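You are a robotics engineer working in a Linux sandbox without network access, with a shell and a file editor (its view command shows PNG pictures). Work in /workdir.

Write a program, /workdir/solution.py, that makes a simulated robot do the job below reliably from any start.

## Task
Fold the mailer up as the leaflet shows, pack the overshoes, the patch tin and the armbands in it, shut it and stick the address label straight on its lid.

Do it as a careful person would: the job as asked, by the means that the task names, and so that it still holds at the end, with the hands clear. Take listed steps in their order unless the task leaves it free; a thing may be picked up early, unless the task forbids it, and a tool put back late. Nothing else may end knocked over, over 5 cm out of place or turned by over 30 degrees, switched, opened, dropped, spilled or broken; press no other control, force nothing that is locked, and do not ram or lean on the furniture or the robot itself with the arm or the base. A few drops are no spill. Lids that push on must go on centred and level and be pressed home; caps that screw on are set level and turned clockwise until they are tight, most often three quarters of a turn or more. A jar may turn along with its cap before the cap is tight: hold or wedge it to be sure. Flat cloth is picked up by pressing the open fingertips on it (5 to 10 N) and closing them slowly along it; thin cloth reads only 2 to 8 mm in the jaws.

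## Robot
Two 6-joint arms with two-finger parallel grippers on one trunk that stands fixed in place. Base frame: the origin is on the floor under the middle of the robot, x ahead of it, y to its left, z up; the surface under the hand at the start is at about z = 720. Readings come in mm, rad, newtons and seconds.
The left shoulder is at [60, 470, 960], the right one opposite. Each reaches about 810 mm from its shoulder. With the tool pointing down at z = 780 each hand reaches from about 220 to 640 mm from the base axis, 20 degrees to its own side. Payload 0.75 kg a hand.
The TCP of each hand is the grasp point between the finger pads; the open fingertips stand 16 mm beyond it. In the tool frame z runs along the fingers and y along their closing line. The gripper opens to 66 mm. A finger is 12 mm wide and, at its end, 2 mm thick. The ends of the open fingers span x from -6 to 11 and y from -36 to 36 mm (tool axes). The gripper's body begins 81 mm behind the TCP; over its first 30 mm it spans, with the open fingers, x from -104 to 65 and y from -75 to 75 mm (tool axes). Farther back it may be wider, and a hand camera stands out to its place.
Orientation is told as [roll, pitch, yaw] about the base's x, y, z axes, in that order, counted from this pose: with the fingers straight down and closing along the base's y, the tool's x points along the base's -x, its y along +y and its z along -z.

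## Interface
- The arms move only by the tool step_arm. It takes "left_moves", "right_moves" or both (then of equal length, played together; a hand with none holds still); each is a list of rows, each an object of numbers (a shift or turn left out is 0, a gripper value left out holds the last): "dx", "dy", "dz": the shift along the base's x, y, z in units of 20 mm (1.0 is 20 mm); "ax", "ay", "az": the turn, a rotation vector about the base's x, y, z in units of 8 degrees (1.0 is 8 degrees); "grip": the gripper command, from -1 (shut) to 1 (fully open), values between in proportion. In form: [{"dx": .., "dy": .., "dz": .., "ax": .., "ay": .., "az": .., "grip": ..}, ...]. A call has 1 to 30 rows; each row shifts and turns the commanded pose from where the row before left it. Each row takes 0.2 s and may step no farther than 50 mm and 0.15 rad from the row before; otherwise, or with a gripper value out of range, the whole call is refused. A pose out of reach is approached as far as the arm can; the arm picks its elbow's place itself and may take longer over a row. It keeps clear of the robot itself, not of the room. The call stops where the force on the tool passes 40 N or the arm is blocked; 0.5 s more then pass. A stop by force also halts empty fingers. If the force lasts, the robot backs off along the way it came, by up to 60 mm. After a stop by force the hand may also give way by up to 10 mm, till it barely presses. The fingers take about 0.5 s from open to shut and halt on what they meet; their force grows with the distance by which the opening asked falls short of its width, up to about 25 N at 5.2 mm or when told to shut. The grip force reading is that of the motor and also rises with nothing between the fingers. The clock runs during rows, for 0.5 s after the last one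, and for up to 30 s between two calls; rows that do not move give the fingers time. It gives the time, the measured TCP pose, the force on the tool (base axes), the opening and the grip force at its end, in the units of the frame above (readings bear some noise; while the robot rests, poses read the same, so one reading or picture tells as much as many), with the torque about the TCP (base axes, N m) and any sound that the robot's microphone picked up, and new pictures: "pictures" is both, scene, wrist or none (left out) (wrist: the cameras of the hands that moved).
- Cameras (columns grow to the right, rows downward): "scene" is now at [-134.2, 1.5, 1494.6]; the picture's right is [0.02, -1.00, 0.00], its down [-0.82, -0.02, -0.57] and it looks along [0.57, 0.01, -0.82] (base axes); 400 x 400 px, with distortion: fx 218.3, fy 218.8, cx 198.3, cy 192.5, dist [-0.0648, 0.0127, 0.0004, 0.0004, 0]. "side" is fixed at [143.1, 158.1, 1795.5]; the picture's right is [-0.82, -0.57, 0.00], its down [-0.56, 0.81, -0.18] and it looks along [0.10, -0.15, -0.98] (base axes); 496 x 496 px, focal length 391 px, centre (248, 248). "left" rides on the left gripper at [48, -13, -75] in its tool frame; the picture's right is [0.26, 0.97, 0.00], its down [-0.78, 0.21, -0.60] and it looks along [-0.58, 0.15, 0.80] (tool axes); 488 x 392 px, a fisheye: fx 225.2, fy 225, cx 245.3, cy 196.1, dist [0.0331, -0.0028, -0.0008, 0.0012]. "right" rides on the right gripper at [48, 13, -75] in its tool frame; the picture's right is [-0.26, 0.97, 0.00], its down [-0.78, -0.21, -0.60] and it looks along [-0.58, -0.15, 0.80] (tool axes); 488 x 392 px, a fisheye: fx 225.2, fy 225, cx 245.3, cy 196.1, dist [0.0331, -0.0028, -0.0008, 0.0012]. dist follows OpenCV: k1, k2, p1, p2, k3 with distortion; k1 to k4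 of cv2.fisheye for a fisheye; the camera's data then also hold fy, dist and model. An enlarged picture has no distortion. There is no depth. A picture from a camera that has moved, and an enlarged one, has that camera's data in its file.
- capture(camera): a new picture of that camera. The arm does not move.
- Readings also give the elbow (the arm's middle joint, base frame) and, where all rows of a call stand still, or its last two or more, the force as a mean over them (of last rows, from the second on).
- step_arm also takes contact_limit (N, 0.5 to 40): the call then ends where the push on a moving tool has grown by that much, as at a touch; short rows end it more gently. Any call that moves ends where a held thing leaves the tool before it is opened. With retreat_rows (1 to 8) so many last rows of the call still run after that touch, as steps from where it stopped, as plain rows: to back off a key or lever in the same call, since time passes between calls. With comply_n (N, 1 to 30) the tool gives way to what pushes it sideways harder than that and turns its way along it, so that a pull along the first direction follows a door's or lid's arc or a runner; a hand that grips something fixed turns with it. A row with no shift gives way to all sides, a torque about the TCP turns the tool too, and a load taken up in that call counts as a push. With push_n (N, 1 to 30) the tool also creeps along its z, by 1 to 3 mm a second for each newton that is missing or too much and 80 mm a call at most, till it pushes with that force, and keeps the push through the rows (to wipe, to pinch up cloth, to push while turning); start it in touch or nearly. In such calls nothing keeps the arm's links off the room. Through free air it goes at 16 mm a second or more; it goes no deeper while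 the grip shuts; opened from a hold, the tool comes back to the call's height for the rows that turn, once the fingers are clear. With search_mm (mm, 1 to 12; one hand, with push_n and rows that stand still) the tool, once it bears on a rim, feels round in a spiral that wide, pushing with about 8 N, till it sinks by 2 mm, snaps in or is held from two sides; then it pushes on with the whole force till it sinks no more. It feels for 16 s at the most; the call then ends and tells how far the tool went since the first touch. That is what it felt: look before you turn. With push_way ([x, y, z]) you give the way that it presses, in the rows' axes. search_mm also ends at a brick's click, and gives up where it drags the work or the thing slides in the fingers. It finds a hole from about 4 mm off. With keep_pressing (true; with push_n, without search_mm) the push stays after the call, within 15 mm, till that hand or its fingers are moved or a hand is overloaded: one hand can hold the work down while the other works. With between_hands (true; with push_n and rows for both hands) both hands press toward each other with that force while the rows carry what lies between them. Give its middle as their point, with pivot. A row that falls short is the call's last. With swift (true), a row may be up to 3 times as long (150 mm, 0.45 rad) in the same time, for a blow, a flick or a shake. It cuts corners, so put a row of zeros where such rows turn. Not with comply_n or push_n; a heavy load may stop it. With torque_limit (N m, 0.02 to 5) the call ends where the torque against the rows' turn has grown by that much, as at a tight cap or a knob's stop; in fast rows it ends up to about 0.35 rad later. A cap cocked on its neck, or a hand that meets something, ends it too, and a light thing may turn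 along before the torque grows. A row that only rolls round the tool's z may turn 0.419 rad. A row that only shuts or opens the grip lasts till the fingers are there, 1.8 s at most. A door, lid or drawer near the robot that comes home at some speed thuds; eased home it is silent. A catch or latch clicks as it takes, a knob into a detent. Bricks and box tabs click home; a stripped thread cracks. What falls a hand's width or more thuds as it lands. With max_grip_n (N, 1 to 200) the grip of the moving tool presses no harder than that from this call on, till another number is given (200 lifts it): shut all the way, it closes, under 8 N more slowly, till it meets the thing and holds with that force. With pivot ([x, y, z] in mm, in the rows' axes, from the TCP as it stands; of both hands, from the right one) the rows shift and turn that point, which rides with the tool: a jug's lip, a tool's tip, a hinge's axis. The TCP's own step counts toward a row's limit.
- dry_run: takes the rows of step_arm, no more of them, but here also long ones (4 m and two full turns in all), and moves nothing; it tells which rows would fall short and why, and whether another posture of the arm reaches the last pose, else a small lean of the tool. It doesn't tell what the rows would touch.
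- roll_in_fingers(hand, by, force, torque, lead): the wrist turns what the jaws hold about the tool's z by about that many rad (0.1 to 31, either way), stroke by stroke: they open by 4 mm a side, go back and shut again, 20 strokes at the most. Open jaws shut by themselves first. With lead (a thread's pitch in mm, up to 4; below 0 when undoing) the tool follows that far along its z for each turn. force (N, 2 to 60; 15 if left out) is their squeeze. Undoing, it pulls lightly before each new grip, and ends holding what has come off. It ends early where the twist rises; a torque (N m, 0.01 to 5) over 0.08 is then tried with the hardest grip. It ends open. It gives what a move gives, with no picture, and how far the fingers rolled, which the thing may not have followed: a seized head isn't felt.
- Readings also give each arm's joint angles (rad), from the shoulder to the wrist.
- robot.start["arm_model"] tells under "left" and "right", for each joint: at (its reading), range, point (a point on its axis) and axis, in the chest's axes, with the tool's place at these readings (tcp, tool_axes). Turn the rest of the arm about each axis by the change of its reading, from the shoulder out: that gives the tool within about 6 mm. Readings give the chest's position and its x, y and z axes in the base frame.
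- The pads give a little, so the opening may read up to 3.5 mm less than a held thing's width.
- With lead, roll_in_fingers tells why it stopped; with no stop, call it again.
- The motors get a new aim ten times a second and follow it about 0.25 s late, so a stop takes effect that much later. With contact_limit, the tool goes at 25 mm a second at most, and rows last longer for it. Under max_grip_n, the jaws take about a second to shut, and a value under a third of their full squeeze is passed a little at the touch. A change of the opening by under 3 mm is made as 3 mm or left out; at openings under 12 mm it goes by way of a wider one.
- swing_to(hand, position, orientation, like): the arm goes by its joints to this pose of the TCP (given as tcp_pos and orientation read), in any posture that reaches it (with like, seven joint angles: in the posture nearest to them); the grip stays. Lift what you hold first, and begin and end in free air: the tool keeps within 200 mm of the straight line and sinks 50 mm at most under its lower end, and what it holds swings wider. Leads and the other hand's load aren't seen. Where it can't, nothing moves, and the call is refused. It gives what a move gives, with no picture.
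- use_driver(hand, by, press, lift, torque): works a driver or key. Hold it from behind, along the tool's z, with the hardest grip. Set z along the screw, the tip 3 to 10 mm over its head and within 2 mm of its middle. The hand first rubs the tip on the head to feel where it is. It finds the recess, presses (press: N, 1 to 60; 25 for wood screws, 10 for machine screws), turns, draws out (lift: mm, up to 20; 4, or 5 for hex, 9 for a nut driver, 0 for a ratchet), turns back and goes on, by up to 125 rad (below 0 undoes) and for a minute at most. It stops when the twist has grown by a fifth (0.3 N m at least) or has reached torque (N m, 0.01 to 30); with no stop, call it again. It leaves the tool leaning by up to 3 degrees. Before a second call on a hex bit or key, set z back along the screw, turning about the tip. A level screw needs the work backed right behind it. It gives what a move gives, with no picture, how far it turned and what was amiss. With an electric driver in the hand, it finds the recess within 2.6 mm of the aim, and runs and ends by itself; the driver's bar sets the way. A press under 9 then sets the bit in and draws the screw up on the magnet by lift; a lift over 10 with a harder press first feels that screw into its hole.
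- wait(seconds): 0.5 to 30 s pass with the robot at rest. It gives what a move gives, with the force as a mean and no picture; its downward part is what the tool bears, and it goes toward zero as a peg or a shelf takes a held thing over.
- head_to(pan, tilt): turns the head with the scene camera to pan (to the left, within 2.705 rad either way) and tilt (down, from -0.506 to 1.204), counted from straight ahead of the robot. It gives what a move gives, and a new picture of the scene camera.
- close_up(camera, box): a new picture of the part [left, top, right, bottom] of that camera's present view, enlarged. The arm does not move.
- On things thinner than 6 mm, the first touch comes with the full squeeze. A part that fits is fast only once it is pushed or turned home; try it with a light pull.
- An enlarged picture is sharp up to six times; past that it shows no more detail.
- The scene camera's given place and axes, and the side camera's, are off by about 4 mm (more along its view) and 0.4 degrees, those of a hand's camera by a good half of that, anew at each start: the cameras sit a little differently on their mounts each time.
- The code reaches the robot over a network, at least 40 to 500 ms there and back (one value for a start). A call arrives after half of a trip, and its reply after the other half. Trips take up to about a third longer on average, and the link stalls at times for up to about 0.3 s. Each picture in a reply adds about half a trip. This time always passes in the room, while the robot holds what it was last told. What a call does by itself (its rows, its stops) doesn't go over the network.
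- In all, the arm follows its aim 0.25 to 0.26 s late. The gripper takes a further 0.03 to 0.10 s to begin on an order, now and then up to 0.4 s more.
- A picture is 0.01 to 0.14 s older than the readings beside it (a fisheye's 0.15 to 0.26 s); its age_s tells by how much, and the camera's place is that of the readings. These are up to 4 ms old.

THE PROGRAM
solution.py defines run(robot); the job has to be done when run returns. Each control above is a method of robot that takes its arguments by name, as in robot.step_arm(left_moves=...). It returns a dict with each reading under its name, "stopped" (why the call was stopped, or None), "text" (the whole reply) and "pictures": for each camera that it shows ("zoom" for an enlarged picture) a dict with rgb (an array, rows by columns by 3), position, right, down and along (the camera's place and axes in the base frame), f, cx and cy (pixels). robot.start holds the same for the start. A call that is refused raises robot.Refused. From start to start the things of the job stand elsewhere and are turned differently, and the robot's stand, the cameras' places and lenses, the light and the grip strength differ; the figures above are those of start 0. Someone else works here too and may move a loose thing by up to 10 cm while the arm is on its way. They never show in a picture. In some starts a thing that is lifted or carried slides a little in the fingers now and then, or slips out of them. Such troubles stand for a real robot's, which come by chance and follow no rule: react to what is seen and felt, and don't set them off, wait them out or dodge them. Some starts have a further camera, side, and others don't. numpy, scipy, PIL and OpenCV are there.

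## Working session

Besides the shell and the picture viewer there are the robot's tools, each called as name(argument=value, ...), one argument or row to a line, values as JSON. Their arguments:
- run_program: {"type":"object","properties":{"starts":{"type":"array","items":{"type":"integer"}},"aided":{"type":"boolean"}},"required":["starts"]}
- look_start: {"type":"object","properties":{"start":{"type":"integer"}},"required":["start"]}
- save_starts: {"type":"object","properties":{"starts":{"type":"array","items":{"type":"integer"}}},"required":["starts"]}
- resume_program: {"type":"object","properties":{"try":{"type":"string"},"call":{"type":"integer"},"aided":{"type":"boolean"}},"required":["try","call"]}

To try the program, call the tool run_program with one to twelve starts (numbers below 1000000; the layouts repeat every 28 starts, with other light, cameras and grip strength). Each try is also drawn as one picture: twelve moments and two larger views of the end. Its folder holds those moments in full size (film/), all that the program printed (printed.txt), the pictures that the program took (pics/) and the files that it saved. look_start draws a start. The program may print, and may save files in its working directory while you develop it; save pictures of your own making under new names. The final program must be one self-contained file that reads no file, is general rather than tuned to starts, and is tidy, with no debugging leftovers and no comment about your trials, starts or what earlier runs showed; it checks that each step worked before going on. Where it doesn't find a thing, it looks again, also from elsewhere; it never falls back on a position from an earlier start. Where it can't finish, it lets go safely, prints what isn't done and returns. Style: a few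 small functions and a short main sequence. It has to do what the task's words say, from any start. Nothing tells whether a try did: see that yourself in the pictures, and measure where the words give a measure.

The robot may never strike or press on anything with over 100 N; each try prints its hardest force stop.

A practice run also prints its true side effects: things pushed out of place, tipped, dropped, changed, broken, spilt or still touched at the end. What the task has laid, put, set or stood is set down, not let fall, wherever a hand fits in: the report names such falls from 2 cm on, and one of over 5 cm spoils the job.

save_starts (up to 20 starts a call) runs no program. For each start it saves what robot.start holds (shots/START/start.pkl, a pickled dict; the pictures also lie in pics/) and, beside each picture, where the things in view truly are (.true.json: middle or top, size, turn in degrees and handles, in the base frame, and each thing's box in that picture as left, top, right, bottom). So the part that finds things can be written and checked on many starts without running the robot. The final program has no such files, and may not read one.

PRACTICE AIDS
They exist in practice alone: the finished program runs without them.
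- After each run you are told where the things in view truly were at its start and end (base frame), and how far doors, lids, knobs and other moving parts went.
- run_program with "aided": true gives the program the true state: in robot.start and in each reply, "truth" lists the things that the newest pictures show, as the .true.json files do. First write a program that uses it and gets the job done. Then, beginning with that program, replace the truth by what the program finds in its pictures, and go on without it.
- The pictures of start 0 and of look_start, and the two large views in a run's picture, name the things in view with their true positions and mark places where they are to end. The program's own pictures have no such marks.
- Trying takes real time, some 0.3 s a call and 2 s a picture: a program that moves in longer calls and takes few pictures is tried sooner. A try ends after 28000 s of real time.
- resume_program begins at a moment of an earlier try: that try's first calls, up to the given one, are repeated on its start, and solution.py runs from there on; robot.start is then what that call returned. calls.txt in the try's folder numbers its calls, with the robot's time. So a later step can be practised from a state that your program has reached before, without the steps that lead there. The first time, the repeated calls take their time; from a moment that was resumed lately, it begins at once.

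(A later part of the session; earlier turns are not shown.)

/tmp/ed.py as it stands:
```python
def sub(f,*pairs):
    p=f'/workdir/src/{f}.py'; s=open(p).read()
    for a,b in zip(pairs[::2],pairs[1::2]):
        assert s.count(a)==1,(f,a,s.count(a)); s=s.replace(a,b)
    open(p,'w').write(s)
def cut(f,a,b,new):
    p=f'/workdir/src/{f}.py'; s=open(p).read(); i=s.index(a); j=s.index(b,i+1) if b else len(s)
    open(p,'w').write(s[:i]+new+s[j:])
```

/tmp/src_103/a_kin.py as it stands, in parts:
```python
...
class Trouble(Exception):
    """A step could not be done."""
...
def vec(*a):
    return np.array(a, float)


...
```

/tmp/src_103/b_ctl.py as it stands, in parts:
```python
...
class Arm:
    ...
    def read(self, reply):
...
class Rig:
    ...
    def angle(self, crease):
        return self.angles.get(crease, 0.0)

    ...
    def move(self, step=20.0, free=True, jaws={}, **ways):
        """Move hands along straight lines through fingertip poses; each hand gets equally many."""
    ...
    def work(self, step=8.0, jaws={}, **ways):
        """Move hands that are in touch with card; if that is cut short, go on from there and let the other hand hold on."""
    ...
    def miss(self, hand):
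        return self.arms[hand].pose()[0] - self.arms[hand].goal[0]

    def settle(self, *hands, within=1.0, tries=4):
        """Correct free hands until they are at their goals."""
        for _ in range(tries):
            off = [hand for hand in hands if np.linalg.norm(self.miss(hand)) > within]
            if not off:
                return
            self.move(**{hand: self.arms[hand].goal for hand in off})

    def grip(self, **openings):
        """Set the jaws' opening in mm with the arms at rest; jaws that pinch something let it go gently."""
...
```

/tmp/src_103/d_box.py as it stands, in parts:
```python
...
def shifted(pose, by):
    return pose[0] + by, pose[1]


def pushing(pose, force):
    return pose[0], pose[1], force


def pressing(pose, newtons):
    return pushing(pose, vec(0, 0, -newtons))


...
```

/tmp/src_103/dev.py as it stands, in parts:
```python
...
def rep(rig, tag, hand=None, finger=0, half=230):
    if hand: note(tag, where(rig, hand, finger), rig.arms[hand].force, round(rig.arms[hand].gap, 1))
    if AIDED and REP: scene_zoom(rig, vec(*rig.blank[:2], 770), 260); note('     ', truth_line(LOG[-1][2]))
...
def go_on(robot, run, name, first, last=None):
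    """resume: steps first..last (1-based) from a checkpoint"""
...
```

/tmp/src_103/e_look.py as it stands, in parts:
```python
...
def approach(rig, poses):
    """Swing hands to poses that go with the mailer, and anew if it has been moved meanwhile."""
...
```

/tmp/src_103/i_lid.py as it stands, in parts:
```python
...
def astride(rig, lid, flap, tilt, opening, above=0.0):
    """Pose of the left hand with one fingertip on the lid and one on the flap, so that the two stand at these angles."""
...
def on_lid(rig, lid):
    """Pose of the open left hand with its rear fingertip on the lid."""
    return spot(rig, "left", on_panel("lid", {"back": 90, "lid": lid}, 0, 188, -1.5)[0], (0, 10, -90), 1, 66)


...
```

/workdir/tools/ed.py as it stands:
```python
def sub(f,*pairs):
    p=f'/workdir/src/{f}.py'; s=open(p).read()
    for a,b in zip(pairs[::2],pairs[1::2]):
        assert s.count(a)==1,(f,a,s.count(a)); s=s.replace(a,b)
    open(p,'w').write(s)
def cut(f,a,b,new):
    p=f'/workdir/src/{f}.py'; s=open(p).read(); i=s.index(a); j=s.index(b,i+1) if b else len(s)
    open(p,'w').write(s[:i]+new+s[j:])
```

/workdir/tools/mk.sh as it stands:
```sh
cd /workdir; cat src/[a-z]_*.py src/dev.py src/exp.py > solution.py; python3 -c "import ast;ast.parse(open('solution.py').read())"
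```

```bash
cd /workdir; awk '/CHECKPOINT s6/{f=1} f' runs/103_start157/notes.txt | cut -c1-200 | head -90; cat src/i_lid.py
```

```text
[334] CHECKPOINT s6
[336] SEE fetch_tray [390.  27. -90.] moved [ 0. -1.  1.] err  doubt 23 lid:1/ flap:-2/
[337] found overshoes [518. 462. 144.] 0.71
[342] at hand overshoes [ 0. -2. -4.] 0.8
[345] grasp 139.76687933689973 [ 0.7  0.2 -0.2] 47.2
[348] SEE approach [390.  27. -90.] moved [-0.  0. -0.] err  doubt 25 lid:0/ flap:-1/
[353] at hand overshoes [0. 0. 0.] 0.63
[355] ('laid', np.float64(2.2961153111254347)) [-26.4   2.4   8.1] [-3.9  6.2  6.6] 47.2
[360] at hand overshoes [ 8. -2.  0.] 0.79
[360] lies [27.2  1.6] 89.70207133547198
[361] CHECKPOINT s7
[364] SEE fetch_tray [390.  27. -90.] moved [-0.  0. -0.] err  doubt 25 lid:0/ flap:-1/
[365] found patch tin [432. 510.   0.] 0.79
[370] at hand patch tin [-24.  56.   0.] 0.0
[370] AGAIN pack:1729>pick:1665>good_at_hand:1217 the hand does not see the patch tin
[375] SEE attempt [390.  27. -90.] moved [ 0. -0.  0.] err  doubt 25 lid:0/ flap:-1/
[377] SEE fetch_tray [390.  27. -90.] moved [0. 0. 0.] err  doubt 26 lid:1/ flap:-1/
[378] found patch tin [510. 476.   0.] 0.79
[384] at hand patch tin [2. 0. 0.] 0.79
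[387] grasp 30.0 [4.7 0.7 1.4] 46.2
[390] SEE approach [390.  27. -90.] moved [ 0. -0.  0.] err  doubt 25 lid:1/ flap:-1/
[395] at hand patch tin [-4.  0.  0.] 0.58
[397] ('laid', np.float64(5.799720764150932)) [-27.5   7.3  26.8] [-1.4  2.6 10.1] 46.2
[402] at hand patch tin [12. -4.  0.] 0.8
[402] lies [30.2  7. ] 90.15288731990877
[403] CHECKPOINT s8
[406] SEE fetch_tray [390.  27. -90.] moved [-0. -0. -0.] err  doubt 26 lid:0/ flap:-1/
[407] found armbands [370. 558.  66.] 0.79
[412] at hand armbands [-4. -2.  0.] 0.79
[415] grasp 245.87330207596483 [ 0.1  0.5 -0.9] 35.0
[419] SEE approach [390.  27. -90.] moved [ 0.  0. -0.] err  doubt 25 lid:1/ flap:-1/
[424] at hand armbands [ 0.  0. -4.] 0.55
[426] ('laid', np.float64(1.2035363721239727)) [30.9  3.9  8. ] [-4.9  6.3  7.2] 35.0
[431] at hand armbands [10. -2. -2.] 0.76
[431] lies [-26.6   6.8] 88.13501582281573
[432] CHECKPOINT s9
[435] SEE approach [390.  27. -90.] moved [-0.  0.  0.] err  doubt 17 lid:1/ flap:-2/
[438] side taken [ 89.3 -20.   50.1] [ -6.3 -13.   10.5] 8.4
[439] SEE carry [391.  27. -90.] moved [ 0. -0.  0.] err  doubt 21 lid:1/ flap:-2/
[444] flap taken [ 60.4  53.9 203.8] [-11.8   6.7   4.4] 1.8
[446] flap bent [ 59.3  22.8 151.6] [-6.5  1.   6. ] 1.8
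[452] SEE crease_flap [393.  28. -90.] moved [ 3.  1. -1.] err  doubt 23 flap:66/ lid:3/
[457] wing [ 43.7  30.1 114.9] [-5.8  5.4  4.4] 0.0
[461] SEE fold_wing [393.  28. -90.] moved [-0.  1.  1.] err  doubt 18 left wing:90/ lid:-1/ flap:67/
[465] CHECKPOINT s10
[468] SEE approach [394.  30. -90.] moved [1. 2. 0.] err  doubt 18 lid:-1/ flap:67/
[471] side taken [ 89.2 -19.9  49. ] [-0.4  4.8  6.8] 8.4
[472] SEE carry [394.  30. -90.] moved [0. 0. 0.] err  doubt 18 lid:-1/ flap:66/
[477] wing [ 42.2  33.1 117.3] [-5.7 -7.2  4.8] 0.0
[481] SEE fold_wing [393.  30. -90.] moved [-1.  0. -0.] err  doubt 14 right wing:91/ lid:-1/ flap:67/
[485] CHECKPOINT s11
[486] SEE fetch_tray [393.  30. -89.] moved [-1. -0.  0.] err  doubt 22 lid:-1/ flap:67/
[489] SEE approach [393.  30. -89.] moved [-0.  0.  0.] err  doubt 22 lid:-1/ flap:67/
[492] 10 [ -3.   51.1 158.2] [ 14.3 -16.4  20.6] 48.6
[493] 25 [ -2.9  36.3 156.3] [ 12.  -11.6  24.1] 48.6
[494] 40 [ -3.7  24.1 153.2] [ 5.2 -4.5 31.4] 48.6
[495]   TEXT ['stopped in row 4 (left hand): the held thing left the tool; the commanded p']
[496] 52 [ 2.3 -6.9 99.8] [ 2.8 -7.5  1.8] 38.1
[497] 61 [ 3.9 -8.7 92.3] [ 4.2 -7.2  3.7] 38.5
[498] 68 [  4.  -10.2  87.5] [-0.6  0.6  7.4] 37.8
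[499] opened [  1.4 -12.6  83.4] [-8.  14.4  1.9] 65.8
[501] pressed [  4.1 -16.8  67. ] [-2.3  5.9 17.4] 66.1
[502] free [  4.8 -16.4 142.6] [-0.1  1.7 -9. ] 65.8
[508] SEE approach [424.  36. -91.] moved [31.  7. -2.] err  doubt 31 lid:90/ flap:90/
[509] SEE approach [425.  37. -90.] moved [1. 0. 1.] err  doubt 55 lid:90/ flap:90/
[511] SEE approach [424.  36. -91.] moved [-1. -0. -0.] err  doubt 40 lid:90/ flap:90/
[515] lid tops [125.5 103.5  77. ]
[515] AGAIN attempt:2056>shut_lid:1890>need:1060 the lid crease stands at only 57 degrees
[519] SEE attempt [424.  36. -91.] moved [-0.  0. -0.] err  doubt 51 lid:60/ flap:88/
[520] SEE fetch_tray [424.  36. -91.] moved [ 0. -0.  0.] err  doubt 51 lid:66/ flap:95/
[523] SEE approach [423.  29. -87.] moved [-1. -7.  4.] err  doubt 55 lid:69/ flap:109/
[525] AGAIN fetch_tray:1763>take_side_wall:1742>pinch:912 the left hand has missed the side wall
[531] SEE attempt [456.   5. -87.] moved [ 34. -24.  -0.] err  doubt 48 lid:63/ flap:104/
[532] SEE attempt [458.   6. -88.] moved [ 1.  0. -1.] err  doubt 55 lid:57/ flap:100/
[533] SEE fetch_tray [457.   5. -88.] moved [-0. -0.  0.] err  doubt 51 lid:54/ flap:98/
[536] SEE approach [456.  13. -91.] moved [-1.  8. -4.] err  doubt 49 lid:55/ flap:100/
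[539] side taken [ 81.  -18.8  61.8] [ 4.6 12.6 21.6] 11.5
[541] SEE carry [422.  19. -92.] moved [32. -7. -2.] err  doubt 26 lid:57/ flap:98/
[542] SEE carry [422.  19. -93.] moved [ 1. -0. -1.] err  doubt 24 lid:58/ flap:96/
[544] SEE carry [391.  26. -90.] moved [ 1. -0. -0.] err  doubt 32 lid:59/ flap:99/
[552] SEE approach [383.  21. -89.] moved [-8. -5.  1.] err  doubt 27 lid:61/ flap:103/
[555] 61 [ 3.2 -5.5 98.3] [ 1.7 -3.3  6.8] 38.1
[556] 68 [ 3.1 -7.7 88.1] [ 2.7 -3.1  6.3] 38.1
[557] opened [  0.6 -13.   83.5] [-8.4 15.7  2.6] 65.8
[559] pressed [  2.5 -15.7  67.9] [-4.   8.  18.5] 66.1
[560] free [  2.1 -15.  145.8] [ 2.1 -4.3 -6.4] 66.1
[565] SEE approach [391.  22. -89.] moved [ 8.  2. -1.] err  doubt 53 lid:90/ flap:90/
[569] lid tops [122. 103.  79.]
[569] AGAIN attempt:2056>shut_lid:1890>need:1060 the lid crease stands at only 60 degrees
[572] SEE attempt [391.  22. -89.] moved [-0. -0. -0.] err  doubt 57 lid:63/ flap:89/
# ---------------------------------------------------------------- flap, wings and lid

def on_side_wall(rig, hand, back=0.0):
    return backed(spot(rig, hand, (89.5, -20, 51), (0, 45, 0)), back)


def take_side_wall(rig, hand):
    """Hold the mailer by a side wall, with the hand leant away from the lid, and in its place."""
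    rig.grip(**{hand: 36})
    approach(rig, lambda: {hand: shifted(on_side_wall(rig, hand, 70), vec(0, 0, 30))})
    rig.move(step=12, **{hand: [on_side_wall(rig, hand, 55), on_side_wall(rig, hand)]})
    pinch(rig, hand, "side wall", 8.5)
    rig.work(**{hand: pressing(on_side_wall(rig, hand), 4)})
    rep(rig,'side taken',hand)
    carry(rig, hand, rig.tray if strayed(rig) else rig.blank, 4)


def free_side_wall(rig, hand):
    rig.work(**{hand: rig.arms[hand].pose()})
    rig.grip(**{hand: 36})
    leave(rig, hand, 70, 20)


def strayed(rig):
    return np.any(np.abs(rig.blank - rig.tray) > [25, 40, 12])


def fetch_tray(rig):
    """Bring the open mailer back to its place if it has been moved."""
    look(rig)
    if strayed(rig):
        hand = "left" if rig.blank[1] > rig.tray[1] else "right"
        take_side_wall(rig, hand)
        free_side_wall(rig, hand)
        rig.swing(**REST)


def crease_flap(rig, hand):
    """Take the tuck flap from the side and bend it far over."""
    def at(angle, u=60):
        p, R = on_panel("flap", {"back": 90, "lid": rig.angle("lid"), "flap": angle}, u, 221.5 + 35)
        return spot(rig, hand, p, R @ rot_z(np.radians(np.interp(angle, (0, 90), (15, 5)))) @ tool(90, 90, 180))

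    rig.grip(**{hand: 44})
    rig.swing(**{hand: at(rig.angle("flap"), 170)})
    rig.move(step=12, **{hand: at(rig.angle("flap"))})
    pinch(rig, hand, "flap")
    rep(rig,'flap taken',hand)
    rig.work(**{hand: [at(angle) for angle in np.linspace(rig.angle("flap"), 120, 7)[1:]]})
    rig.call("wait", seconds=6)
    rep(rig,'flap bent',hand)
    rig.work(**{hand: [at(angle) for angle in (100, 85, 72)]})
    rig.grip(**{hand: 24})
    rig.move(step=15, **{hand: at(72, 190)})
    rig.angles["flap"] = 70
    leave(rig, hand)
    look(rig, "flap")
    need(rig, "flap", 55)


def fold_wing(rig, hand):
    """Swing a wing round its crease and keep it there for a while."""
    def at(angle, radius=43, up=0):
        p = on_panel("right wing", {"back": 90, "lid": rig.angle("lid"), "right wing": angle}, 82.3 + radius, 170 + up, -6)[0]
        return spot(rig, hand, p, (np.interp(angle, (0, 160), (88, 68)), 56, np.interp(angle, (0, 160), (75, 58))))

    rig.grip(**{hand: 0})
    rig.swing(**{hand: at(-18, 105, 30)})
    rig.move(step=15, **{hand: at(-30, 48)})
    rig.work(**{hand: [at(angle) for angle in (0, 35, 70, 105, 135, 160)]})
    rig.call("wait", seconds=5)
    rep(rig,'wing',hand)
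    rig.move(step=12, **{hand: [at(135), at(105), at(65), at(25, 100, 30)]})
    rig.angles[f"{hand} wing"] = 90
    leave(rig, hand)
    look(rig, f"{hand} wing")
    need(rig, f"{hand} wing", 70)


def fold_lid_side(rig, hand):
    """Fold a wing in, and the flap if it still stands out, while the other hand holds the mailer."""
    take_side_wall(rig, OTHER[hand])
    if rig.angle("flap") < 55:
        crease_flap(rig, hand)
    fold_wing(rig, hand)
    free_side_wall(rig, OTHER[hand])


def astride(rig, lid, flap, tilt, opening, above=0.0):
    """Pose of the left hand with one fingertip on the lid and one on the flap, so that the two stand at these angles."""
    def way(degrees):
        return vec(0, np.sin(np.radians(degrees)), -np.cos(np.radians(degrees)))

    ridge = on_panel("lid", {"back": 90, "lid": lid}, 0, 221.5)[0] - 2.8 * way(lid + flap / 2 - 90)
    rear, front = np.tan(np.radians([lid - tilt, lid + flap - 180 - tilt]))
    depth = opening / (rear - front)
    return spot(rig, "left", ridge + (depth - above) * way(tilt) + depth * (rear + front) / 2 * way(tilt + 90), (0, tilt, -90))


def on_lid(rig, lid):
    """Pose of the open left hand with its rear fingertip on the lid."""
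    return spot(rig, "left", on_panel("lid", {"back": 90, "lid": lid}, 0, 188, -1.5)[0], (0, 10, -90), 1, 66)


def tuck_flap(rig):
    """Bring the lid down with its flap bent inward, until the flap is behind the front wall."""
    lids, tilts = (0, 10, 25, 40, 52, 61, 68), (0, 2, 7, 14, 21, 26, 30)
    start = np.clip(rig.angle("lid"), 0, 55) * (rig.angle("lid") > 10)

    def at(lid, flap, opening, above=0):
        return astride(rig, lid, flap, np.interp(lid, lids, tilts), opening, above)

    rig.grip(left=52)
    approach(rig, lambda: {"left": at(start, 90, 52, 60)})
    rig.move(left=shifted(at(start, 100, 40, 15), vec(4, 0, 0)))
    rig.work(step=5, left=shifted(at(start, 108, 40), vec(4, 0, 0)))
    for lid in lids:
        if lid > start:
            rig.work(step=5, jaws={"left": 38}, left=pushing(at(lid, 112, 38), 3 * rig.arms["left"].goal[1][:, 2]))
            rep(rig,lid,'left',1)
    rig.work(step=5, jaws={"left": 66}, left=pressing(on_lid(rig, 73), 3))
    rep(rig,'opened','left',1)


def lid_angle(rig):
    """How far the lid is shut, from how high its far edge stands at the front and at the back in a view from the side."""
    def patch_at(u, v, heights):
        return cv2.remap(patches, np.float32([project(pic, at + np.array([(u, v, z) for z in heights]) @ B.T)]), None, cv2.INTER_NEAREST)[0]

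    rig.grip(left=66)
    approach(rig, lambda: {"left": spot(rig, "left", (175, 0, 75), (90, 25, 90))})
    pic, (at, B) = hand_look(rig, "left"), place_of(*rig.blank)
    leave(rig, "left", 20, 30)
    patches = np.float32(cv2.connectedComponents(cv2.morphologyEx(np.uint8(tealness(smooth(pic)) > 0.07), cv2.MORPH_CLOSE, disc(2)))[1])
    heights, mailer = np.arange(40, 190, 0.5), patch_at(-94, 0, [30])[0]
    tops = [heights[patch_at(82, v, heights) == mailer].max(initial=0) for v in (-40, -5, 35)]
    note('lid tops', np.array(tops)); WRIST.append(('lid', pic, rig.blank, tops, 0))
    if mailer == 0 or min(tops) < 50:
        raise Trouble("the hand does not see the lid")
    return 90 - np.degrees(np.arctan(max((tops[0] - tops[2]) / 75, (tops[1] - tops[2]) / 40 - 0.1)))


def shut_lid(rig):
    """Tuck the flap in and press the lid home."""
    if rig.angle("lid") < 70:
        fetch_tray(rig)
        tuck_flap(rig)
    else:
        rig.grip(left=66)
        approach(rig, lambda: {"left": shifted(on_lid(rig, 73), vec(0, 0, 70))})
        rig.move(left=on_lid(rig, 70))
    rig.angles.update({"lid": 90, "flap": 90, "left wing": 90, "right wing": 90})
    rig.work(step=5, left=[pressing(on_lid(rig, lid), newtons) for lid, newtons in ((80, 4), (90, 5), (90, 12))])
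    rig.call("wait", seconds=10)
    rep(rig,'pressed','left',1)
    lift(rig, "left", 80)
    rep(rig,'free','left',1)
    leave(rig, "left")
    rig.angles["lid"] = lid_angle(rig)
    need(rig, "lid", 85)


def keep_shut(rig):
    """Press the lid home again if it has come up."""
    rig.angles["lid"] = lid_angle(rig)
    if rig.angle("lid") < 85:
        shut_lid(rig)
```

View /workdir/runs/103_start157/film.png

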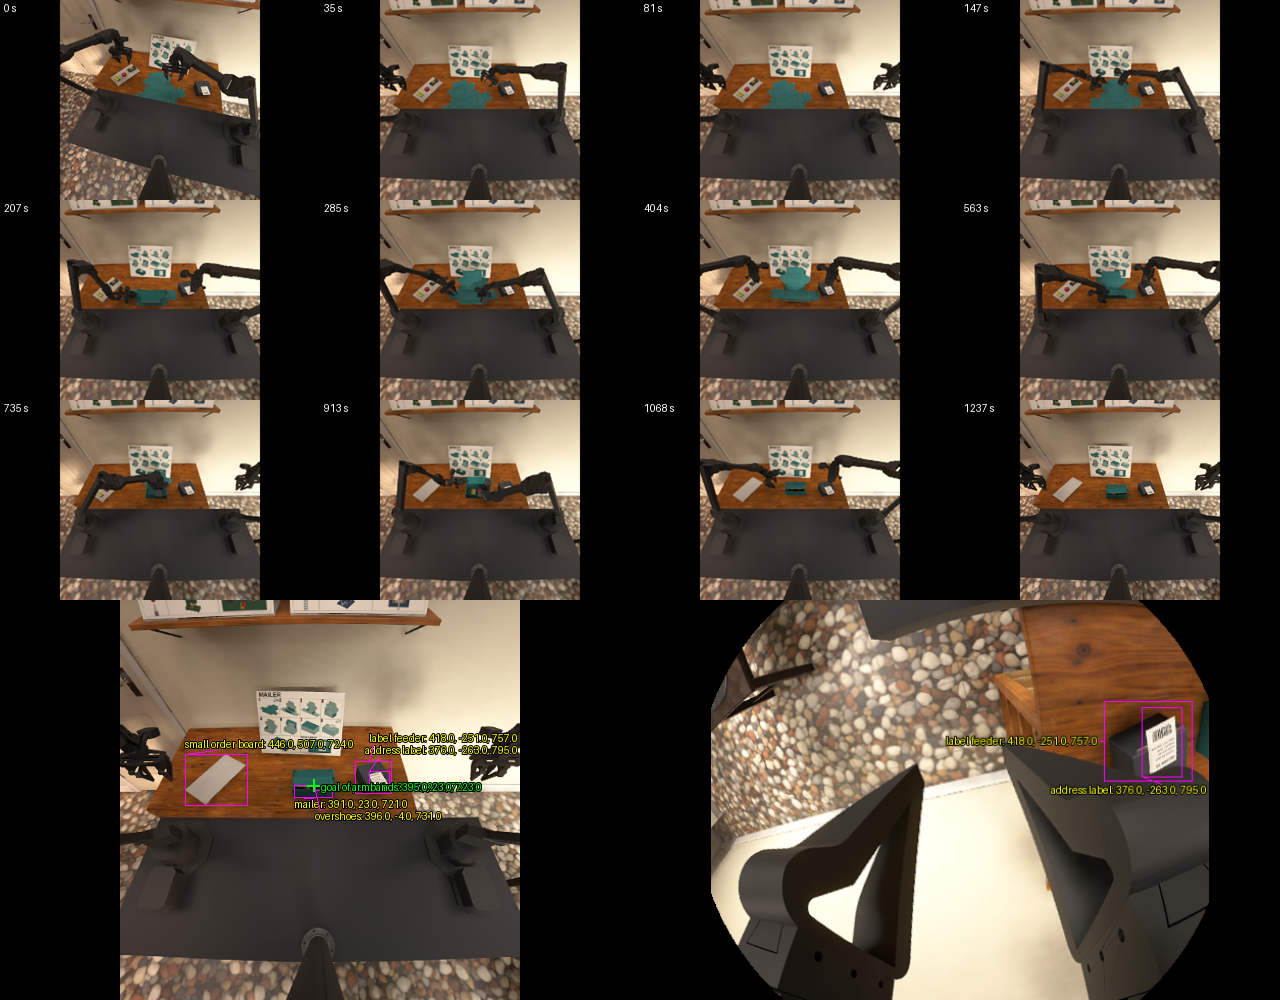

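```bash
cd /workdir; for f in runs/103_start*/notes.txt runs/100_start*/notes.txt; do echo "${f:5:12} $(awk '/CHECKPOINT s11/{f=1} /CHECKPOINT s12/{f=0} f' $f | grep -E 'SEE approach' | head -1 | cut -d' ' -f4-6,15-) $(awk '/CHECKPOINT s11/{f=1} /CHECKPOINT s12/{f=0} f' $f | grep -E '^\[[0-9]+\] (10|25|40|68|pressed) ' | head -5| cut -d' ' -f2- | tr -s ' ' | tr '\n' '|')"; done | cut -c1-330; grep -n "" runs/103_start157/calls.txt | sed -n '485,497p'
```

```text
103_start131 [394.  20.  doubt 13 lid:-1/ flap:67/ 10 [ 1.1 39.2 133.7] [ 15.4 -19.3 4.9] 39.2|25 [ 2.5 20.9 122. ] [ 14.8 -19.8 4.3] 37.8|40 [ 2.5 4.8 108.4] [ 10.2 -16.4 2.2] 37.8|68 [ 2.3 -9.8 85.1] [ 4.9 -8.3 5.7] 32.4|pressed [ 2.1 -15.9 63.6] [ 1.2 0.5 13.8] 65.9|
103_start132 [389.   err  doubt 19 lid:-1/ flap:68/ 10 [ -0.4 40.6 143.3] [ 8.6 -12. 8.7] 36.9|25 [ 2.9 22.1 120.3] [ 14.7 -22.3 4.6] 36.7|40 [ 3.2 5.2 106. ] [ 10.5 -19.9 2.9] 36.5|68 [ 3.5 -8.7 81. ] [ 4.5 -11.9 2.3] 36.9|pressed [ 0.4 -16.4 63.6] [ 1.4 -1.4 12.4] 65.9|
103_start133 [389.  -2.  doubt 19 lid:-1/ flap:67/ 10 [ 1.6 39.4 148.4] [-5.4 6.7 4.7] 38.6|25 [ 5.2 20.3 119.1] [ 7. -10.3 2.5] 37.0|40 [ 5.3 3.9 106. ] [ 8.1 -16.4 5.3] 36.6|68 [ 5. -8.6 84.3] [ 1.6 -4.3 5.5] 37.0|pressed [ 4.3 -16.6 62.5] [ 4.5 -6.4 14.3] 66.0|
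103_start134 [392.   err  doubt 20 lid:-1/ flap:67/ 10 [ 1.5 38.9 145.9] [ 3.3 -4.4 5.7] 38.3|25 [ 4.2 21.1 121.9] [ 14.4 -18.9 4.6] 36.7|40 [ 4.2 4.2 107.7] [ 9.1 -15.7 3.6] 36.7|68 [ 4.3 -9.8 82.8] [ 4.3 -8.4 4.2] 37.0|pressed [ 3.7 -16.8 62.6] [-0.2 4.1 12.1] 65.9|
103_start135 [396.  22. doubt 17 lid:-0/ flap:65/ 10 [ 1.8 38. 129.5] [ 16. -18.1 1.7] 37.7|25 [ 2.6 22.2 121.4] [ 14.3 -16.4 3.5] 38.4|40 [ 2.5 4.1 106.3] [ 9.9 -14.9 1.4] 38.4|68 [ 3.4 -9.8 83.6] [ 3.2 -5.9 3.9] 38.4|pressed [ 2. -17.9 62.8] [ 2.3 -1. 12.2] 66.0|
103_start136 [391.   err  doubt 17 lid:-1/ flap:68/ 10 [ 0.6 38.9 149.9] [ 3.2 -5.6 7.6] 38.1|25 [ 4. 19.1 122. ] [ 12.3 -21. 3.8] 38.7|40 [ 4.1 1.8 106.2] [ 8.8 -19.1 2.5] 38.7|68 [ 6.3 -11.1 81.2] [ 5.7 -10.7 2.1] 38.9|pressed [ 4.3 -19.5 63.5] [ 1.5 -0.1 12.1] 66.0|
103_start137 [393.  31. 19 lid:-1/ flap:68/ 10 [ 6.1 36.1 124.6] [ 15.4 -17.2 0.8] 36.6|25 [ 6.5 23.2 120.5] [ 15.8 -18.4 3.5] 37.1|40 [ 6.2 6.3 108.1] [ 11.7 -17. 2.9] 37.1|68 [ 4.7 -10. 83.9] [ 6.1 -11.8 3.2] 37.3|pressed [ 4.3 -18.8 63.6] [ 3.1 -3. 12.4] 66.0|
103_start138 [390.   err  doubt 26 lid:-1/ flap:68/ 10 [ 2.5 38.7 140.8] [ 6.7 -9.5 8. ] 38.2|25 [ 4.5 19. 117.8] [ 12.2 -17. 4.5] 38.6|40 [ 4.5 2.9 101.9] [ 8.2 -17. 2.4] 38.6|68 [ 6.3 -8.2 79.1] [ 3.2 -5.8 4.4] 39.0|pressed [ 3.8 -16.7 63.3] [ 3. -2.4 18.8] 65.9|
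103_start139 [397.  48.  doubt 18 lid:-1/ flap:68/ 10 [ 3.3 39.4 129.6] [ 16. -18. 2.7] 36.2|25 [ 4.9 23.1 121.9] [ 13.9 -14.6 3.5] 37.4|40 [ 4.5 6.6 108.3] [ 9.3 -12.9 2.6] 37.4|68 [ 3.5 -9.2 81.2] [ 4. -7.2 2.5] 37.6|pressed [ 1.7 -17.2 61.6] [ 4.1 -3.7 11.8] 66.0|
103_start156 [390.   err  doubt 18 lid:-1/ flap:67/ 10 [ 0.3 43.1 150.9] [0.8 0.4 6.3] 38.9|25 [ 2.5 21.7 121.2] [ 15.3 -22.8 3.8] 39.5|40 [ 2.6 4.9 107. ] [ 12. -20.5 1.7] 39.5|68 [ 5.6 -10.8 80.4] [ 5.8 -12. 1.6] 39.8|pressed [ 3. -17.1 62.6] [ 0. 1.1 12.9] 66.1|
103_start157 [393.  30.  doubt 22 lid:-1/ flap:67/ 10 [ -3. 51.1 158.2] [ 14.3 -16.4 20.6] 48.6|25 [ -2.9 36.3 156.3] [ 12. -11.6 24.1] 48.6|40 [ -3.7 24.1 153.2] [ 5.2 -4.5 31.4] 48.6|68 [ 4. -10.2 87.5] [-0.6 0.6 7.4] 37.8|pressed [ 4.1 -16.8 67. ] [-2.3 5.9 17.4] 66.1|
103_start173 [380.  61. 18 lid:-1/ flap:68/ 10 [ 3. 39.6 130.5] [ 14.9 -17.3 2.6] 36.9|25 [ 3.6 23.3 123.3] [ 13.7 -14.7 3.2] 37.2|40 [ 3.5 5.3 109.2] [ 9.1 -14.7 1.9] 37.2|68 [ 2.2 -9.3 85.3] [ 4.1 -6. 4.2] 37.2|pressed [ 1.9 -17.4 62.8] [ 2.6 -2.5 12.1] 66.1|
100_start121 [400.   err  doubt 22 lid:-0/ flap:68/ 10 [ 2.2 40. 145.1] [ 1.9 -2.3 6.8] 38.7|25 [ 4.8 23.1 118. ] [ 14.9 -20.3 4.7] 38.8|40 [ 5. 5.7 103.1] [ 9.9 -16.6 3.3] 38.7|68 [ 4.4 -6.9 81.6] [ 3.3 -5.2 5.3] 38.7|pressed [ 2.4 -15.2 62.8] [ 4.9 -6.4 16.2] 66.0|
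100_start122 [393.   err  doubt 20 lid:-1/ flap:67/ 10 [ 0.8 39.3 147.1] [-16. 20. 0.4] 37.8|25 [ 2.2 24.8 123. ] [ 15.9 -20.6 4.9] 38.4|40 [ 2.4 7.5 109. ] [ 9.8 -17.5 3.2] 38.2|68 [ 2.2 -7.4 84.1] [ 4.6 -9.8 2.9] 38.4|pressed [ 0.6 -15.9 62.6] [ 2.5 -2.9 11.1] 65.9|
100_start123 [386.  11. 20 lid:-1/ flap:68/ 10 [ 3.4 38.1 127.3] [ 18.1 -24.5 4.6] 37.5|25 [ 5.3 21.1 118.6] [ 15.1 -20.3 4. ] 38.5|40 [ 5.1 3.9 104.4] [ 10. -17.5 2.3] 38.2|68 [ 5.1 -10.3 80.8] [ 2.8 -7.5 3.8] 38.2|pressed [ 2.2 -16.3 62.9] [ 3.5 -3.7 16.3] 66.0|
100_start124 [400.  31.  doubt 15 lid:-1/ flap:67/ 10 [ 1.3 38.9 127.9] [ 17.1 -21.8 3.6] 38.6|25 [ 2.5 23.6 119.7] [ 13.6 -17.4 3.3] 38.9|40 [ 2.5 6.2 105.1] [ 9.3 -12.3 1.7] 38.9|68 [ 1.7 -6.4 83.9] [ 4.7 -7.7 4.1] 39.3|pressed [ -0.8 -14.6 63.6] [ 2.5 -1.7 17. ] 66.0|
100_start125 [388.   err  doubt 22 lid:-1/ flap:68/ 10 [ 0.1 39.6 147.8] [-6.3 8.7 4.1] 38.7|25 [ 2.8 23.2 120.5] [ 15. -20.5 3.8] 39.6|40 [ 3. 6.7 106.6] [ 10.4 -17.3 2.4] 39.6|68 [ 3.5 -7.7 82.1] [ 4.9 -8.9 2.5] 39.6|pressed [ 0.8 -16.2 62.2] [-2.4 3.7 12.5] 66.0|
100_start126 [391.  10. doubt 18 lid:-1/ flap:69/ 10 [ 0.9 38.7 135. ] [ 14.5 -19.3 6.1] 37.1|25 [ 3.4 22.7 119.3] [ 16. -20.3 4.1] 37.4|40 [ 2.8 5.7 105.4] [ 11.6 -17.7 1.8] 37.4|68 [ 3.3 -8.1 80. ] [ 3.9 -3.1 3.1] 37.8|pressed [ 0.7 -16.6 61.9] [-0.2 0.8 11.8] 65.9|
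100_start127 [390.    doubt 16 lid:-1/ flap:67/ 10 [ -1.2 40.6 147.8] [-4.3 4.6 4.8] 38.1|25 [ 1.7 21.7 120.6] [ 15.7 -20.8 4.9] 38.9|40 [ 1.7 4.1 105.4] [ 10.4 -17.5 2.8] 38.7|68 [ 4.4 -9.8 78.9] [ 5.9 -11.1 1.7] 39.2|pressed [ 1.2 -17.4 63. ] [ 0.3 1.4 15.8] 66.0|
100_start128  
100_start129  
100_start145 [391.  72. doubt 22 lid:-1/ flap:67/ 10 [ 2.5 40.4 131.1] [ 15.8 -18.2 2.5] 37.5|25 [ 3.9 21.1 123.7] [ 13.6 -14.9 3. ] 37.5|40 [ 4.1 4.3 109.8] [ 8.9 -12.3 2.3] 37.5|68 [ 4.3 -11.5 84.3] [ 4.5 -4.6 5.7] 37.8|pressed [ 3.6 -18.9 62.5] [ 1.9 0.1 12.1] 66.0|
485:485 1014.1 s step_arm
486:486 1014.2 s close_up
487:487 1016.1 s step_arm
488:488 1021.3 s step_arm
489:489 1021.4 s close_up
490:490 1022.9 s step_arm
491:491 1024.7 s step_arm
492:492 1026.3 s step_arm
493:493 1027.9 s step_arm
494:494 1029.4 s step_arm
495:495 1031.4 s step_arm
496:496 1032.8 s step_arm
497:497 1034.2 s step_arm
```

```bash
cd /workdir; python3 - <<'E'
exec(open('/workdir/tools/ed.py').read())
cut('i_lid','    start = np.clip(','def lid_angle','''    start = np.clip(rig.angle("lid"), 0, 45) * (rig.angle("lid") > 10)

    def at(lid, flap, opening, above=0):
        return astride(rig, lid, flap, np.interp(lid, lids, tilts), opening, above)

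    rig.grip(left=42)
    approach(rig, lambda: {"left": at(start, 90, 42, 60)})
    rig.move(left=shifted(at(start, 90, 42, 34), vec(9, 0, 0)))
    rig.settle("left", within=2)
    rep(rig,'over','left',1)
    rig.work(step=5, left=shifted(at(start, 110, 42), vec(8, 0, 0)))
    rep(rig,'astride','left',1)
    for lid in lids:
        if lid > start:
            rig.work(step=5, jaws={"left": 38}, left=pushing(at(lid, 112, 38), 3 * rig.arms["left"].goal[1][:, 2]))
            rep(rig,lid,'left',1)
            if rig.arms["left"].gap > 43:
                raise Trouble("the flap is caught between the fingers")
    rig.work(step=5, jaws={"left": 66}, left=pressing(on_lid(rig, 73), 3))
    rep(rig,'opened','left',1)


''')
E
cat > src/exp.py <<'E'
def run(robot): go_on(robot,'103_start157','s11',12,12)
E
sh tools/mk.sh
```

```text
(no output)
```

resume_program(
  try="103_start157",
  call=485,
  aided=true,
)

```text
start 157: the program ran to its end; ended at 1071 s after 40 calls; force stops 0; side effects: none; picture: runs/104_start157/film.png
truly, at the start (base frame, mm): mailer middle [283.0, 107.0, 721.0], turned -68.0 degrees; overshoes middle [519.0, 463.0, 737.0], turned -37.0 degrees; mailer inside top [287.0, 108.0, 723.0], turned -68.0 degrees; patch tin middle [431.0, 510.0, 737.0], turned -121.0 degrees; armbands middle [369.0, 560.0, 737.0], turned -116.0 degrees; address label middle [376.0, -263.0, 795.0], turned -73.0 degrees; mailer right outer wall middle [330.0, -9.0, 721.0], turned to -0.0 degrees (shut 90.0, open 0.0); mailer right front ear middle [248.0, -30.0, 721.0], turned to -0.0 degrees (shut 90.0, open 0.0); mailer right wall top middle [343.0, -41.0, 721.0], turned to 0.0 degrees (shut 90.0, open 0.0); mailer front wall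 middle [204.0, 75.0, 721.0], turned to 0.0 degrees (shut 90.0, open 0.0); mailer right inner wall middle [356.0, -73.0, 721.0], turned to 0.0 degrees (shut 90.0, open 0.0); mailer right back ear middle [404.0, 33.0, 721.0], turned to 0.0 degrees (shut 90.0, open 0.0); mailer back wall middle [363.0, 139.0, 721.0], turned to -0.0 degrees (shut 90.0, open 0.0); mailer left lid wing middle [402.0, 268.0, 721.0], turned to 0.0 degrees (shut 90.0, open 0.0); mailer left back ear middle [319.0, 244.0, 721.0], turned to 0.0 degrees (shut 90.0, open 0.0); mailer right lid wing middle [480.0, 72.0, 721.0], turned to 0.0 degrees (shut 90.0, open 0.0)
truly, at the end (base frame, mm): mailer middle [387.0, 32.0, 721.0], turned -90.0 degrees; overshoes middle [391.0, 5.0, 731.0], turned -179.0 degrees; mailer inside top [391.0, 32.0, 723.0], turned -90.0 degrees; patch tin middle [394.0, 4.0, 748.0], turned -148.0 degrees; armbands middle [395.0, 63.0, 731.0], turned -2.0 degrees; address label middle [376.0, -263.0, 795.0], turned -73.0 degrees; label feeder middle [418.0, -251.0, 757.0], turned -73.0 degrees; mailer left wall top middle [387.0, 122.0, 785.0], turned to 80.8 degrees (shut 90.0, open 0.0); mailer right wall top middle [387.0, -58.0, 785.0], turned to 80.9 degrees (shut 90.0, open 0.0); mailer left outer wall middle [387.0, 126.0, 753.0], turned to 89.6 degrees (shut 90.0, open 0.0); mailer left front ear middle [357.0, 122.0, 752.0], turned to 89.5 degrees (shut 90.0, open 0.0); mailer right outer wall middle [387.0, -61.0, 753.0], turned to 89.6 degrees (shut 90.0, open 0.0); mailer left lid wing middle [388.0, 115.0, 759.0], turned to 89.1 degrees (shut 90.0, open 0.0); mailer left inner wall middle [387.0, 119.0, 755.0], turned to 98.5 degrees (shut 90.0, open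 0.0); mailer right lid wing middle [388.0, -50.0, 759.0], turned to 89.6 degrees (shut 90.0, open 0.0); mailer right inner wall middle [387.0, -54.0, 755.0], turned to 98.4 degrees (shut 90.0, open 0.0)
truly, parts that move: mailer right outer wall turns from 90 (shut) to 0 (open) degrees: -0 at the start, -0 to 90.6 on the way, 89.6 at the end; mailer right front ear turns from 90 (shut) to 0 (open) degrees: -0 at the start, -0 to 162.9 on the way, 89.5 at the end; mailer right wall top turns from 90 (shut) to 0 (open) degrees: 0 at the start, 0 to 99.4 on the way, 80.9 at the end; mailer front wall turns from 90 (shut) to 0 (open) degrees: 0 at the start, 0 to 89.9 on the way, 89.2 at the end; mailer right inner wall turns from 90 (shut) to 0 (open) degrees: 0 at the start, -0.1 to 100.2 on the way, 98.4 at the end; mailer right back ear turns from 90 (shut) to 0 (open) degrees: 0 at the start, -6.8 to 151.1 on the way, 89.5 at the end; mailer back wall turns from 90 (shut) to 0 (open) degrees: -0 at the start, -0 to 144.5 on the way, 91.2 at the end; mailer left lid wing turns from 90 (shut) to 0 (open) degrees: 0 at the start, -20.2 to 151.7 on the way, 89.1 at the end
DONE
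```

```bash
cd /workdir; cut -c1-200 runs/104_start157/notes.txt | head -90
```

```text
[486]        Rliwi=90 Lliwi=88 Rwato=81 Lwato=81 Rouwa=90 Rfrea=90 Louwa=90 Lfrea=90 Rinwa=98 mailer@[392.0, 28.0, 721.0],-89.0,0
[486] SEE fetch_tray [393.  30. -89.] moved [-1. -0.  0.] err [0. 0. 0.] doubt 22 lid:-1/ flap:67/
[489]        tufl=68 li=-1 Lliwi=88 Rliwi=90 Lwato=81 Rwato=81 bawa=89 Linwa=98 Lbaea=90 mailer@[392.0, 28.0, 721.0],-89.0,0
[489] SEE approach [393.  30. -89.] moved [-0. -0. -0.] err [-0. -0. -0.] doubt 23 lid:-1/-1.3 flap:67/67.7
[494] over [ -0.1  63.8 201.6] [ 17.1 -19.1   0.6] 42.0
[495]       tufl=68 li=-1 Lliwi=88 Rliwi=90 Lwato=81 Rwato=81 bawa=89 Linwa=98 Lbaea=90 mailer@[392.0, 28.0, 721.0],-89.0,0
[496] astride [ -5.1  64.7 170.1] [ 4.8 -4.5  7. ] 42.0
[497]       tufl=95 li=-1 Rliwi=90 Lliwi=88 bawa=89 Lwato=81 Rwato=81 Lbaea=90 Rbaea=90 Linwa=98 mailer@[393.0, 28.0, 722.0],-89.0,0
[498] 10 [  1.   40.3 136.5] [ 19.  -21.7   3.2] 37.4
[499]       tufl=127 li=11 Lliwi=88 Rliwi=90 bawa=91 Lwato=81 Rwato=81 frwa=90 Linwa=98 Rinwa=98 mailer@[392.0, 31.0, 721.0],-89.0,0
[500] 25 [  0.6  23.  129.2] [ 13.5 -17.1   3.4] 37.4
[501]       tufl=123 li=25 Lliwi=88 Rliwi=90 Lwato=81 Rwato=81 bawa=91 frwa=90 Linwa=98 Rinwa=98 mailer@[392.0, 31.0, 721.0],-89.0,0
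[502] 40 [  0.1   6.3 115.4] [  9.7 -15.6   3.2] 37.4
[503]       tufl=120 li=43 Lliwi=88 Rliwi=90 frwa=90 Lwato=81 Rwato=81 bawa=91 Linwa=98 Rinwa=98 mailer@[392.0, 31.0, 721.0],-89.0,0
[504] 52 [ -0.5  -3.3 102.9] [  7.  -14.4   2.4] 37.4
[505]       tufl=118 li=56 frwa=90 Lliwi=88 Rliwi=90 Lwato=81 Rwato=81 bawa=91 Linwa=98 Lfrea=90 mailer@[392.0, 31.0, 721.0],-89.0,0
[506] 61 [-1.1 -5.7 97.6] [ 5.  -8.8  2.7] 37.4
[507]       tufl=118 li=62 frwa=90 Lliwi=88 Rliwi=90 Lwato=81 Rwato=81 bawa=91 Linwa=98 Lfrea=90 mailer@[393.0, 30.0, 721.0],-89.0,0
[508] 68 [-3.1 -5.6 96.3] [ 2.4 -4.9  6. ] 37.1
[509]       tufl=117 li=63 frwa=90 Lliwi=88 Rliwi=90 Lwato=81 Rwato=81 bawa=91 Lfrea=90 Linwa=98 mailer@[395.0, 28.0, 721.0],-90.0,0
[510] opened [-5.3 -8.1 96.2] [-8.  15.3  3.4] 66.1
[511]       tufl=105 li=62 frwa=89 Rliwi=90 Lliwi=88 Rwato=81 Lwato=81 Rfrea=90 Lfrea=90 Rinwa=98 mailer@[390.0, 27.0, 721.0],-90.0,0
[513] pressed [ -2.7 -17.7  63.1] [ 2.7 -3.6  8. ] 66.1
[514]       frwa=89 tufl=88 li=91 Lfrea=90 Rfrea=90 Lliwi=89 Lwato=81 Rliwi=90 Rwato=81 Linwa=98 mailer@[389.0, 29.0, 721.0],-90.0,0
[515] free [ -9.3 -17.2 149.8] [-1.1  0.3 -7.9] 66.1
[516]       li=91 frwa=89 tufl=88 Rwato=81 Lwato=81 Rliwi=90 Rfrea=90 Rinwa=98 Rouwa=90 Lliwi=89 mailer@[387.0, 32.0, 721.0],-90.0,0
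[521]        Lwato=81 Louwa=90 Linwa=98 Lliwi=89 Lbaea=90 Lfrea=90 li=91 bawa=91 tufl=88 frwa=89 mailer@[387.0, 32.0, 721.0],-90.0,0
[521] SEE approach [387.  34. -90.] moved [-5.  4. -1.] err [-0. -0.  0.] doubt 34 lid:90/91.3 flap:90/88.3
[525] lid tops [65.  69.5 68. ]
[525] CHECKPOINT s12
```

```bash
cd /workdir; python3 - <<'E'
exec(open('/workdir/tools/ed.py').read())
cut('i_lid','    for lid in lids:\n        if lid > start','def lid_angle','''    force = 3
    for lid in [lid for lid in lids if lid > start] + [lids[-1]]:
        rig.work(step=5, jaws={"left": 38}, left=pushing(at(lid, 112, 38), force * rig.arms["left"].goal[1][:, 2]))
        rep(rig,(lid,round(force,1),round(rig.miss("left")[2])),'left',1)
        if rig.arms["left"].gap > 43:
            raise Trouble("the flap is caught between the fingers")
        force = np.clip(force + 0.3 * (rig.miss("left")[2] + 6), 3, 8)
    rig.work(step=5, jaws={"left": 66}, left=pressing(on_lid(rig, 73), force))
    rep(rig,'opened','left',1)


''')
sub('i_lid','((80, 4), (90, 5), (90, 12))','((80, 5), (90, 6), (90, 12))')
E
sh tools/mk.sh
```

```text
(no output)
```

resume_program(
  try="103_start157",
  call=485,
  aided=true,
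)

```text
start 157: the program ran to its end; ended at 1072 s after 42 calls; force stops 0; side effects: none; picture: runs/105_start157/film.png
truly, at the start (base frame, mm): mailer middle [283.0, 107.0, 721.0], turned -68.0 degrees; overshoes middle [519.0, 463.0, 737.0], turned -37.0 degrees; mailer inside top [287.0, 108.0, 723.0], turned -68.0 degrees; patch tin middle [431.0, 510.0, 737.0], turned -121.0 degrees; armbands middle [369.0, 560.0, 737.0], turned -116.0 degrees; address label middle [376.0, -263.0, 795.0], turned -73.0 degrees; mailer right outer wall middle [330.0, -9.0, 721.0], turned to -0.0 degrees (shut 90.0, open 0.0); mailer right front ear middle [248.0, -30.0, 721.0], turned to -0.0 degrees (shut 90.0, open 0.0); mailer right wall top middle [343.0, -41.0, 721.0], turned to 0.0 degrees (shut 90.0, open 0.0); mailer front wall middle [204.0, 75.0, 721.0], turned to 0.0 degrees (shut 90.0, open 0.0); mailer right inner wall middle [356.0, -73.0, 721.0], turned to 0.0 degrees (shut 90.0, open 0.0); mailer right back ear middle [404.0, 33.0, 721.0], turned to 0.0 degrees (shut 90.0, open 0.0); mailer back wall middle [363.0, 139.0, 721.0], turned to -0.0 degrees (shut 90.0, open 0.0); mailer left lid wing middle [402.0, 268.0, 721.0], turned to 0.0 degrees (shut 90.0, open 0.0); mailer left back ear middle [319.0, 244.0, 721.0], turned to 0.0 degrees (shut 90.0, open 0.0); mailer right lid wing middle [480.0, 72.0, 721.0], turned to 0.0 degrees (shut 90.0, open 0.0)
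truly, at the end (base frame, mm): mailer middle [386.0, 30.0, 721.0], turned -90.0 degrees; overshoes middle [389.0, 3.0, 731.0], turned -180.0 degrees; mailer inside top [390.0, 30.0, 723.0], turned -90.0 degrees; patch tin middle [392.0, 2.0, 748.0], turned -148.0 degrees; armbands middle [393.0, 61.0, 731.0], turned -3.0 degrees; address label middle [376.0, -263.0, 795.0], turned -73.0 degrees; label feeder middle [418.0, -251.0, 757.0], turned -73.0 degrees; mailer left wall top middle [386.0, 120.0, 785.0], turned to 80.9 degrees (shut 90.0, open 0.0); mailer right wall top middle [385.0, -60.0, 785.0], turned to 81.0 degrees (shut 90.0, open 0.0); mailer left outer wall middle [386.0, 124.0, 753.0], turned to 89.6 degrees (shut 90.0, open 0.0); mailer right outer wall middle [385.0, -63.0, 753.0], turned to 89.6 degrees (shut 90.0, open 0.0); mailer left lid wing middle [388.0, 112.0, 759.0], turned to 89.1 degrees (shut 90.0, open 0.0); mailer left inner wall middle [386.0, 117.0, 755.0], turned to 98.4 degrees (shut 90.0, open 0.0); mailer right lid wing middle [387.0, -52.0, 759.0], turned to 89.6 degrees (shut 90.0, open 0.0); mailer right inner wall middle [385.0, -56.0, 755.0], turned to 98.3 degrees (shut 90.0, open 0.0); mailer lid middle [386.0, 30.0, 782.0], turned to 91.3 degrees (shut 90.0, open 0.0)
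truly, parts that move: mailer right outer wall turns from 90 (shut) to 0 (open) degrees: -0 at the start, -0 to 89.6 on the way, 89.6 at the end; mailer right front ear turns from 90 (shut) to 0 (open) degrees: -0 at the start, -0 to -0 on the way, -0 at the end; mailer right wall top turns from 90 (shut) to 0 (open) degrees: 0 at the start, 0 to 81 on the way, 81 at the end; mailer front wall turns from 90 (shut) to 0 (open) degrees: 0 at the start, 0 to 89.9 on the way, 89.2 at the end; mailer right inner wall turns from 90 (shut) to 0 (open) degrees: 0 at the start, 0 to 98.5 on the way, 98.3 at the end; mailer right back ear turns from 90 (shut) to 0 (open) degrees: 0 at the start, 0 to 0 on the way, 0 at the end; mailer back wall turns from 90 (shut) to 0 (open) degrees: -0 at the start, -0 to 91.2 on the way, 91.2 at the end; mailer left lid wing turns from 90 (shut) to 0 (open) degrees: 0 at the start, 0 to 89.1 on the way, 89.1 at the end
DONE
```

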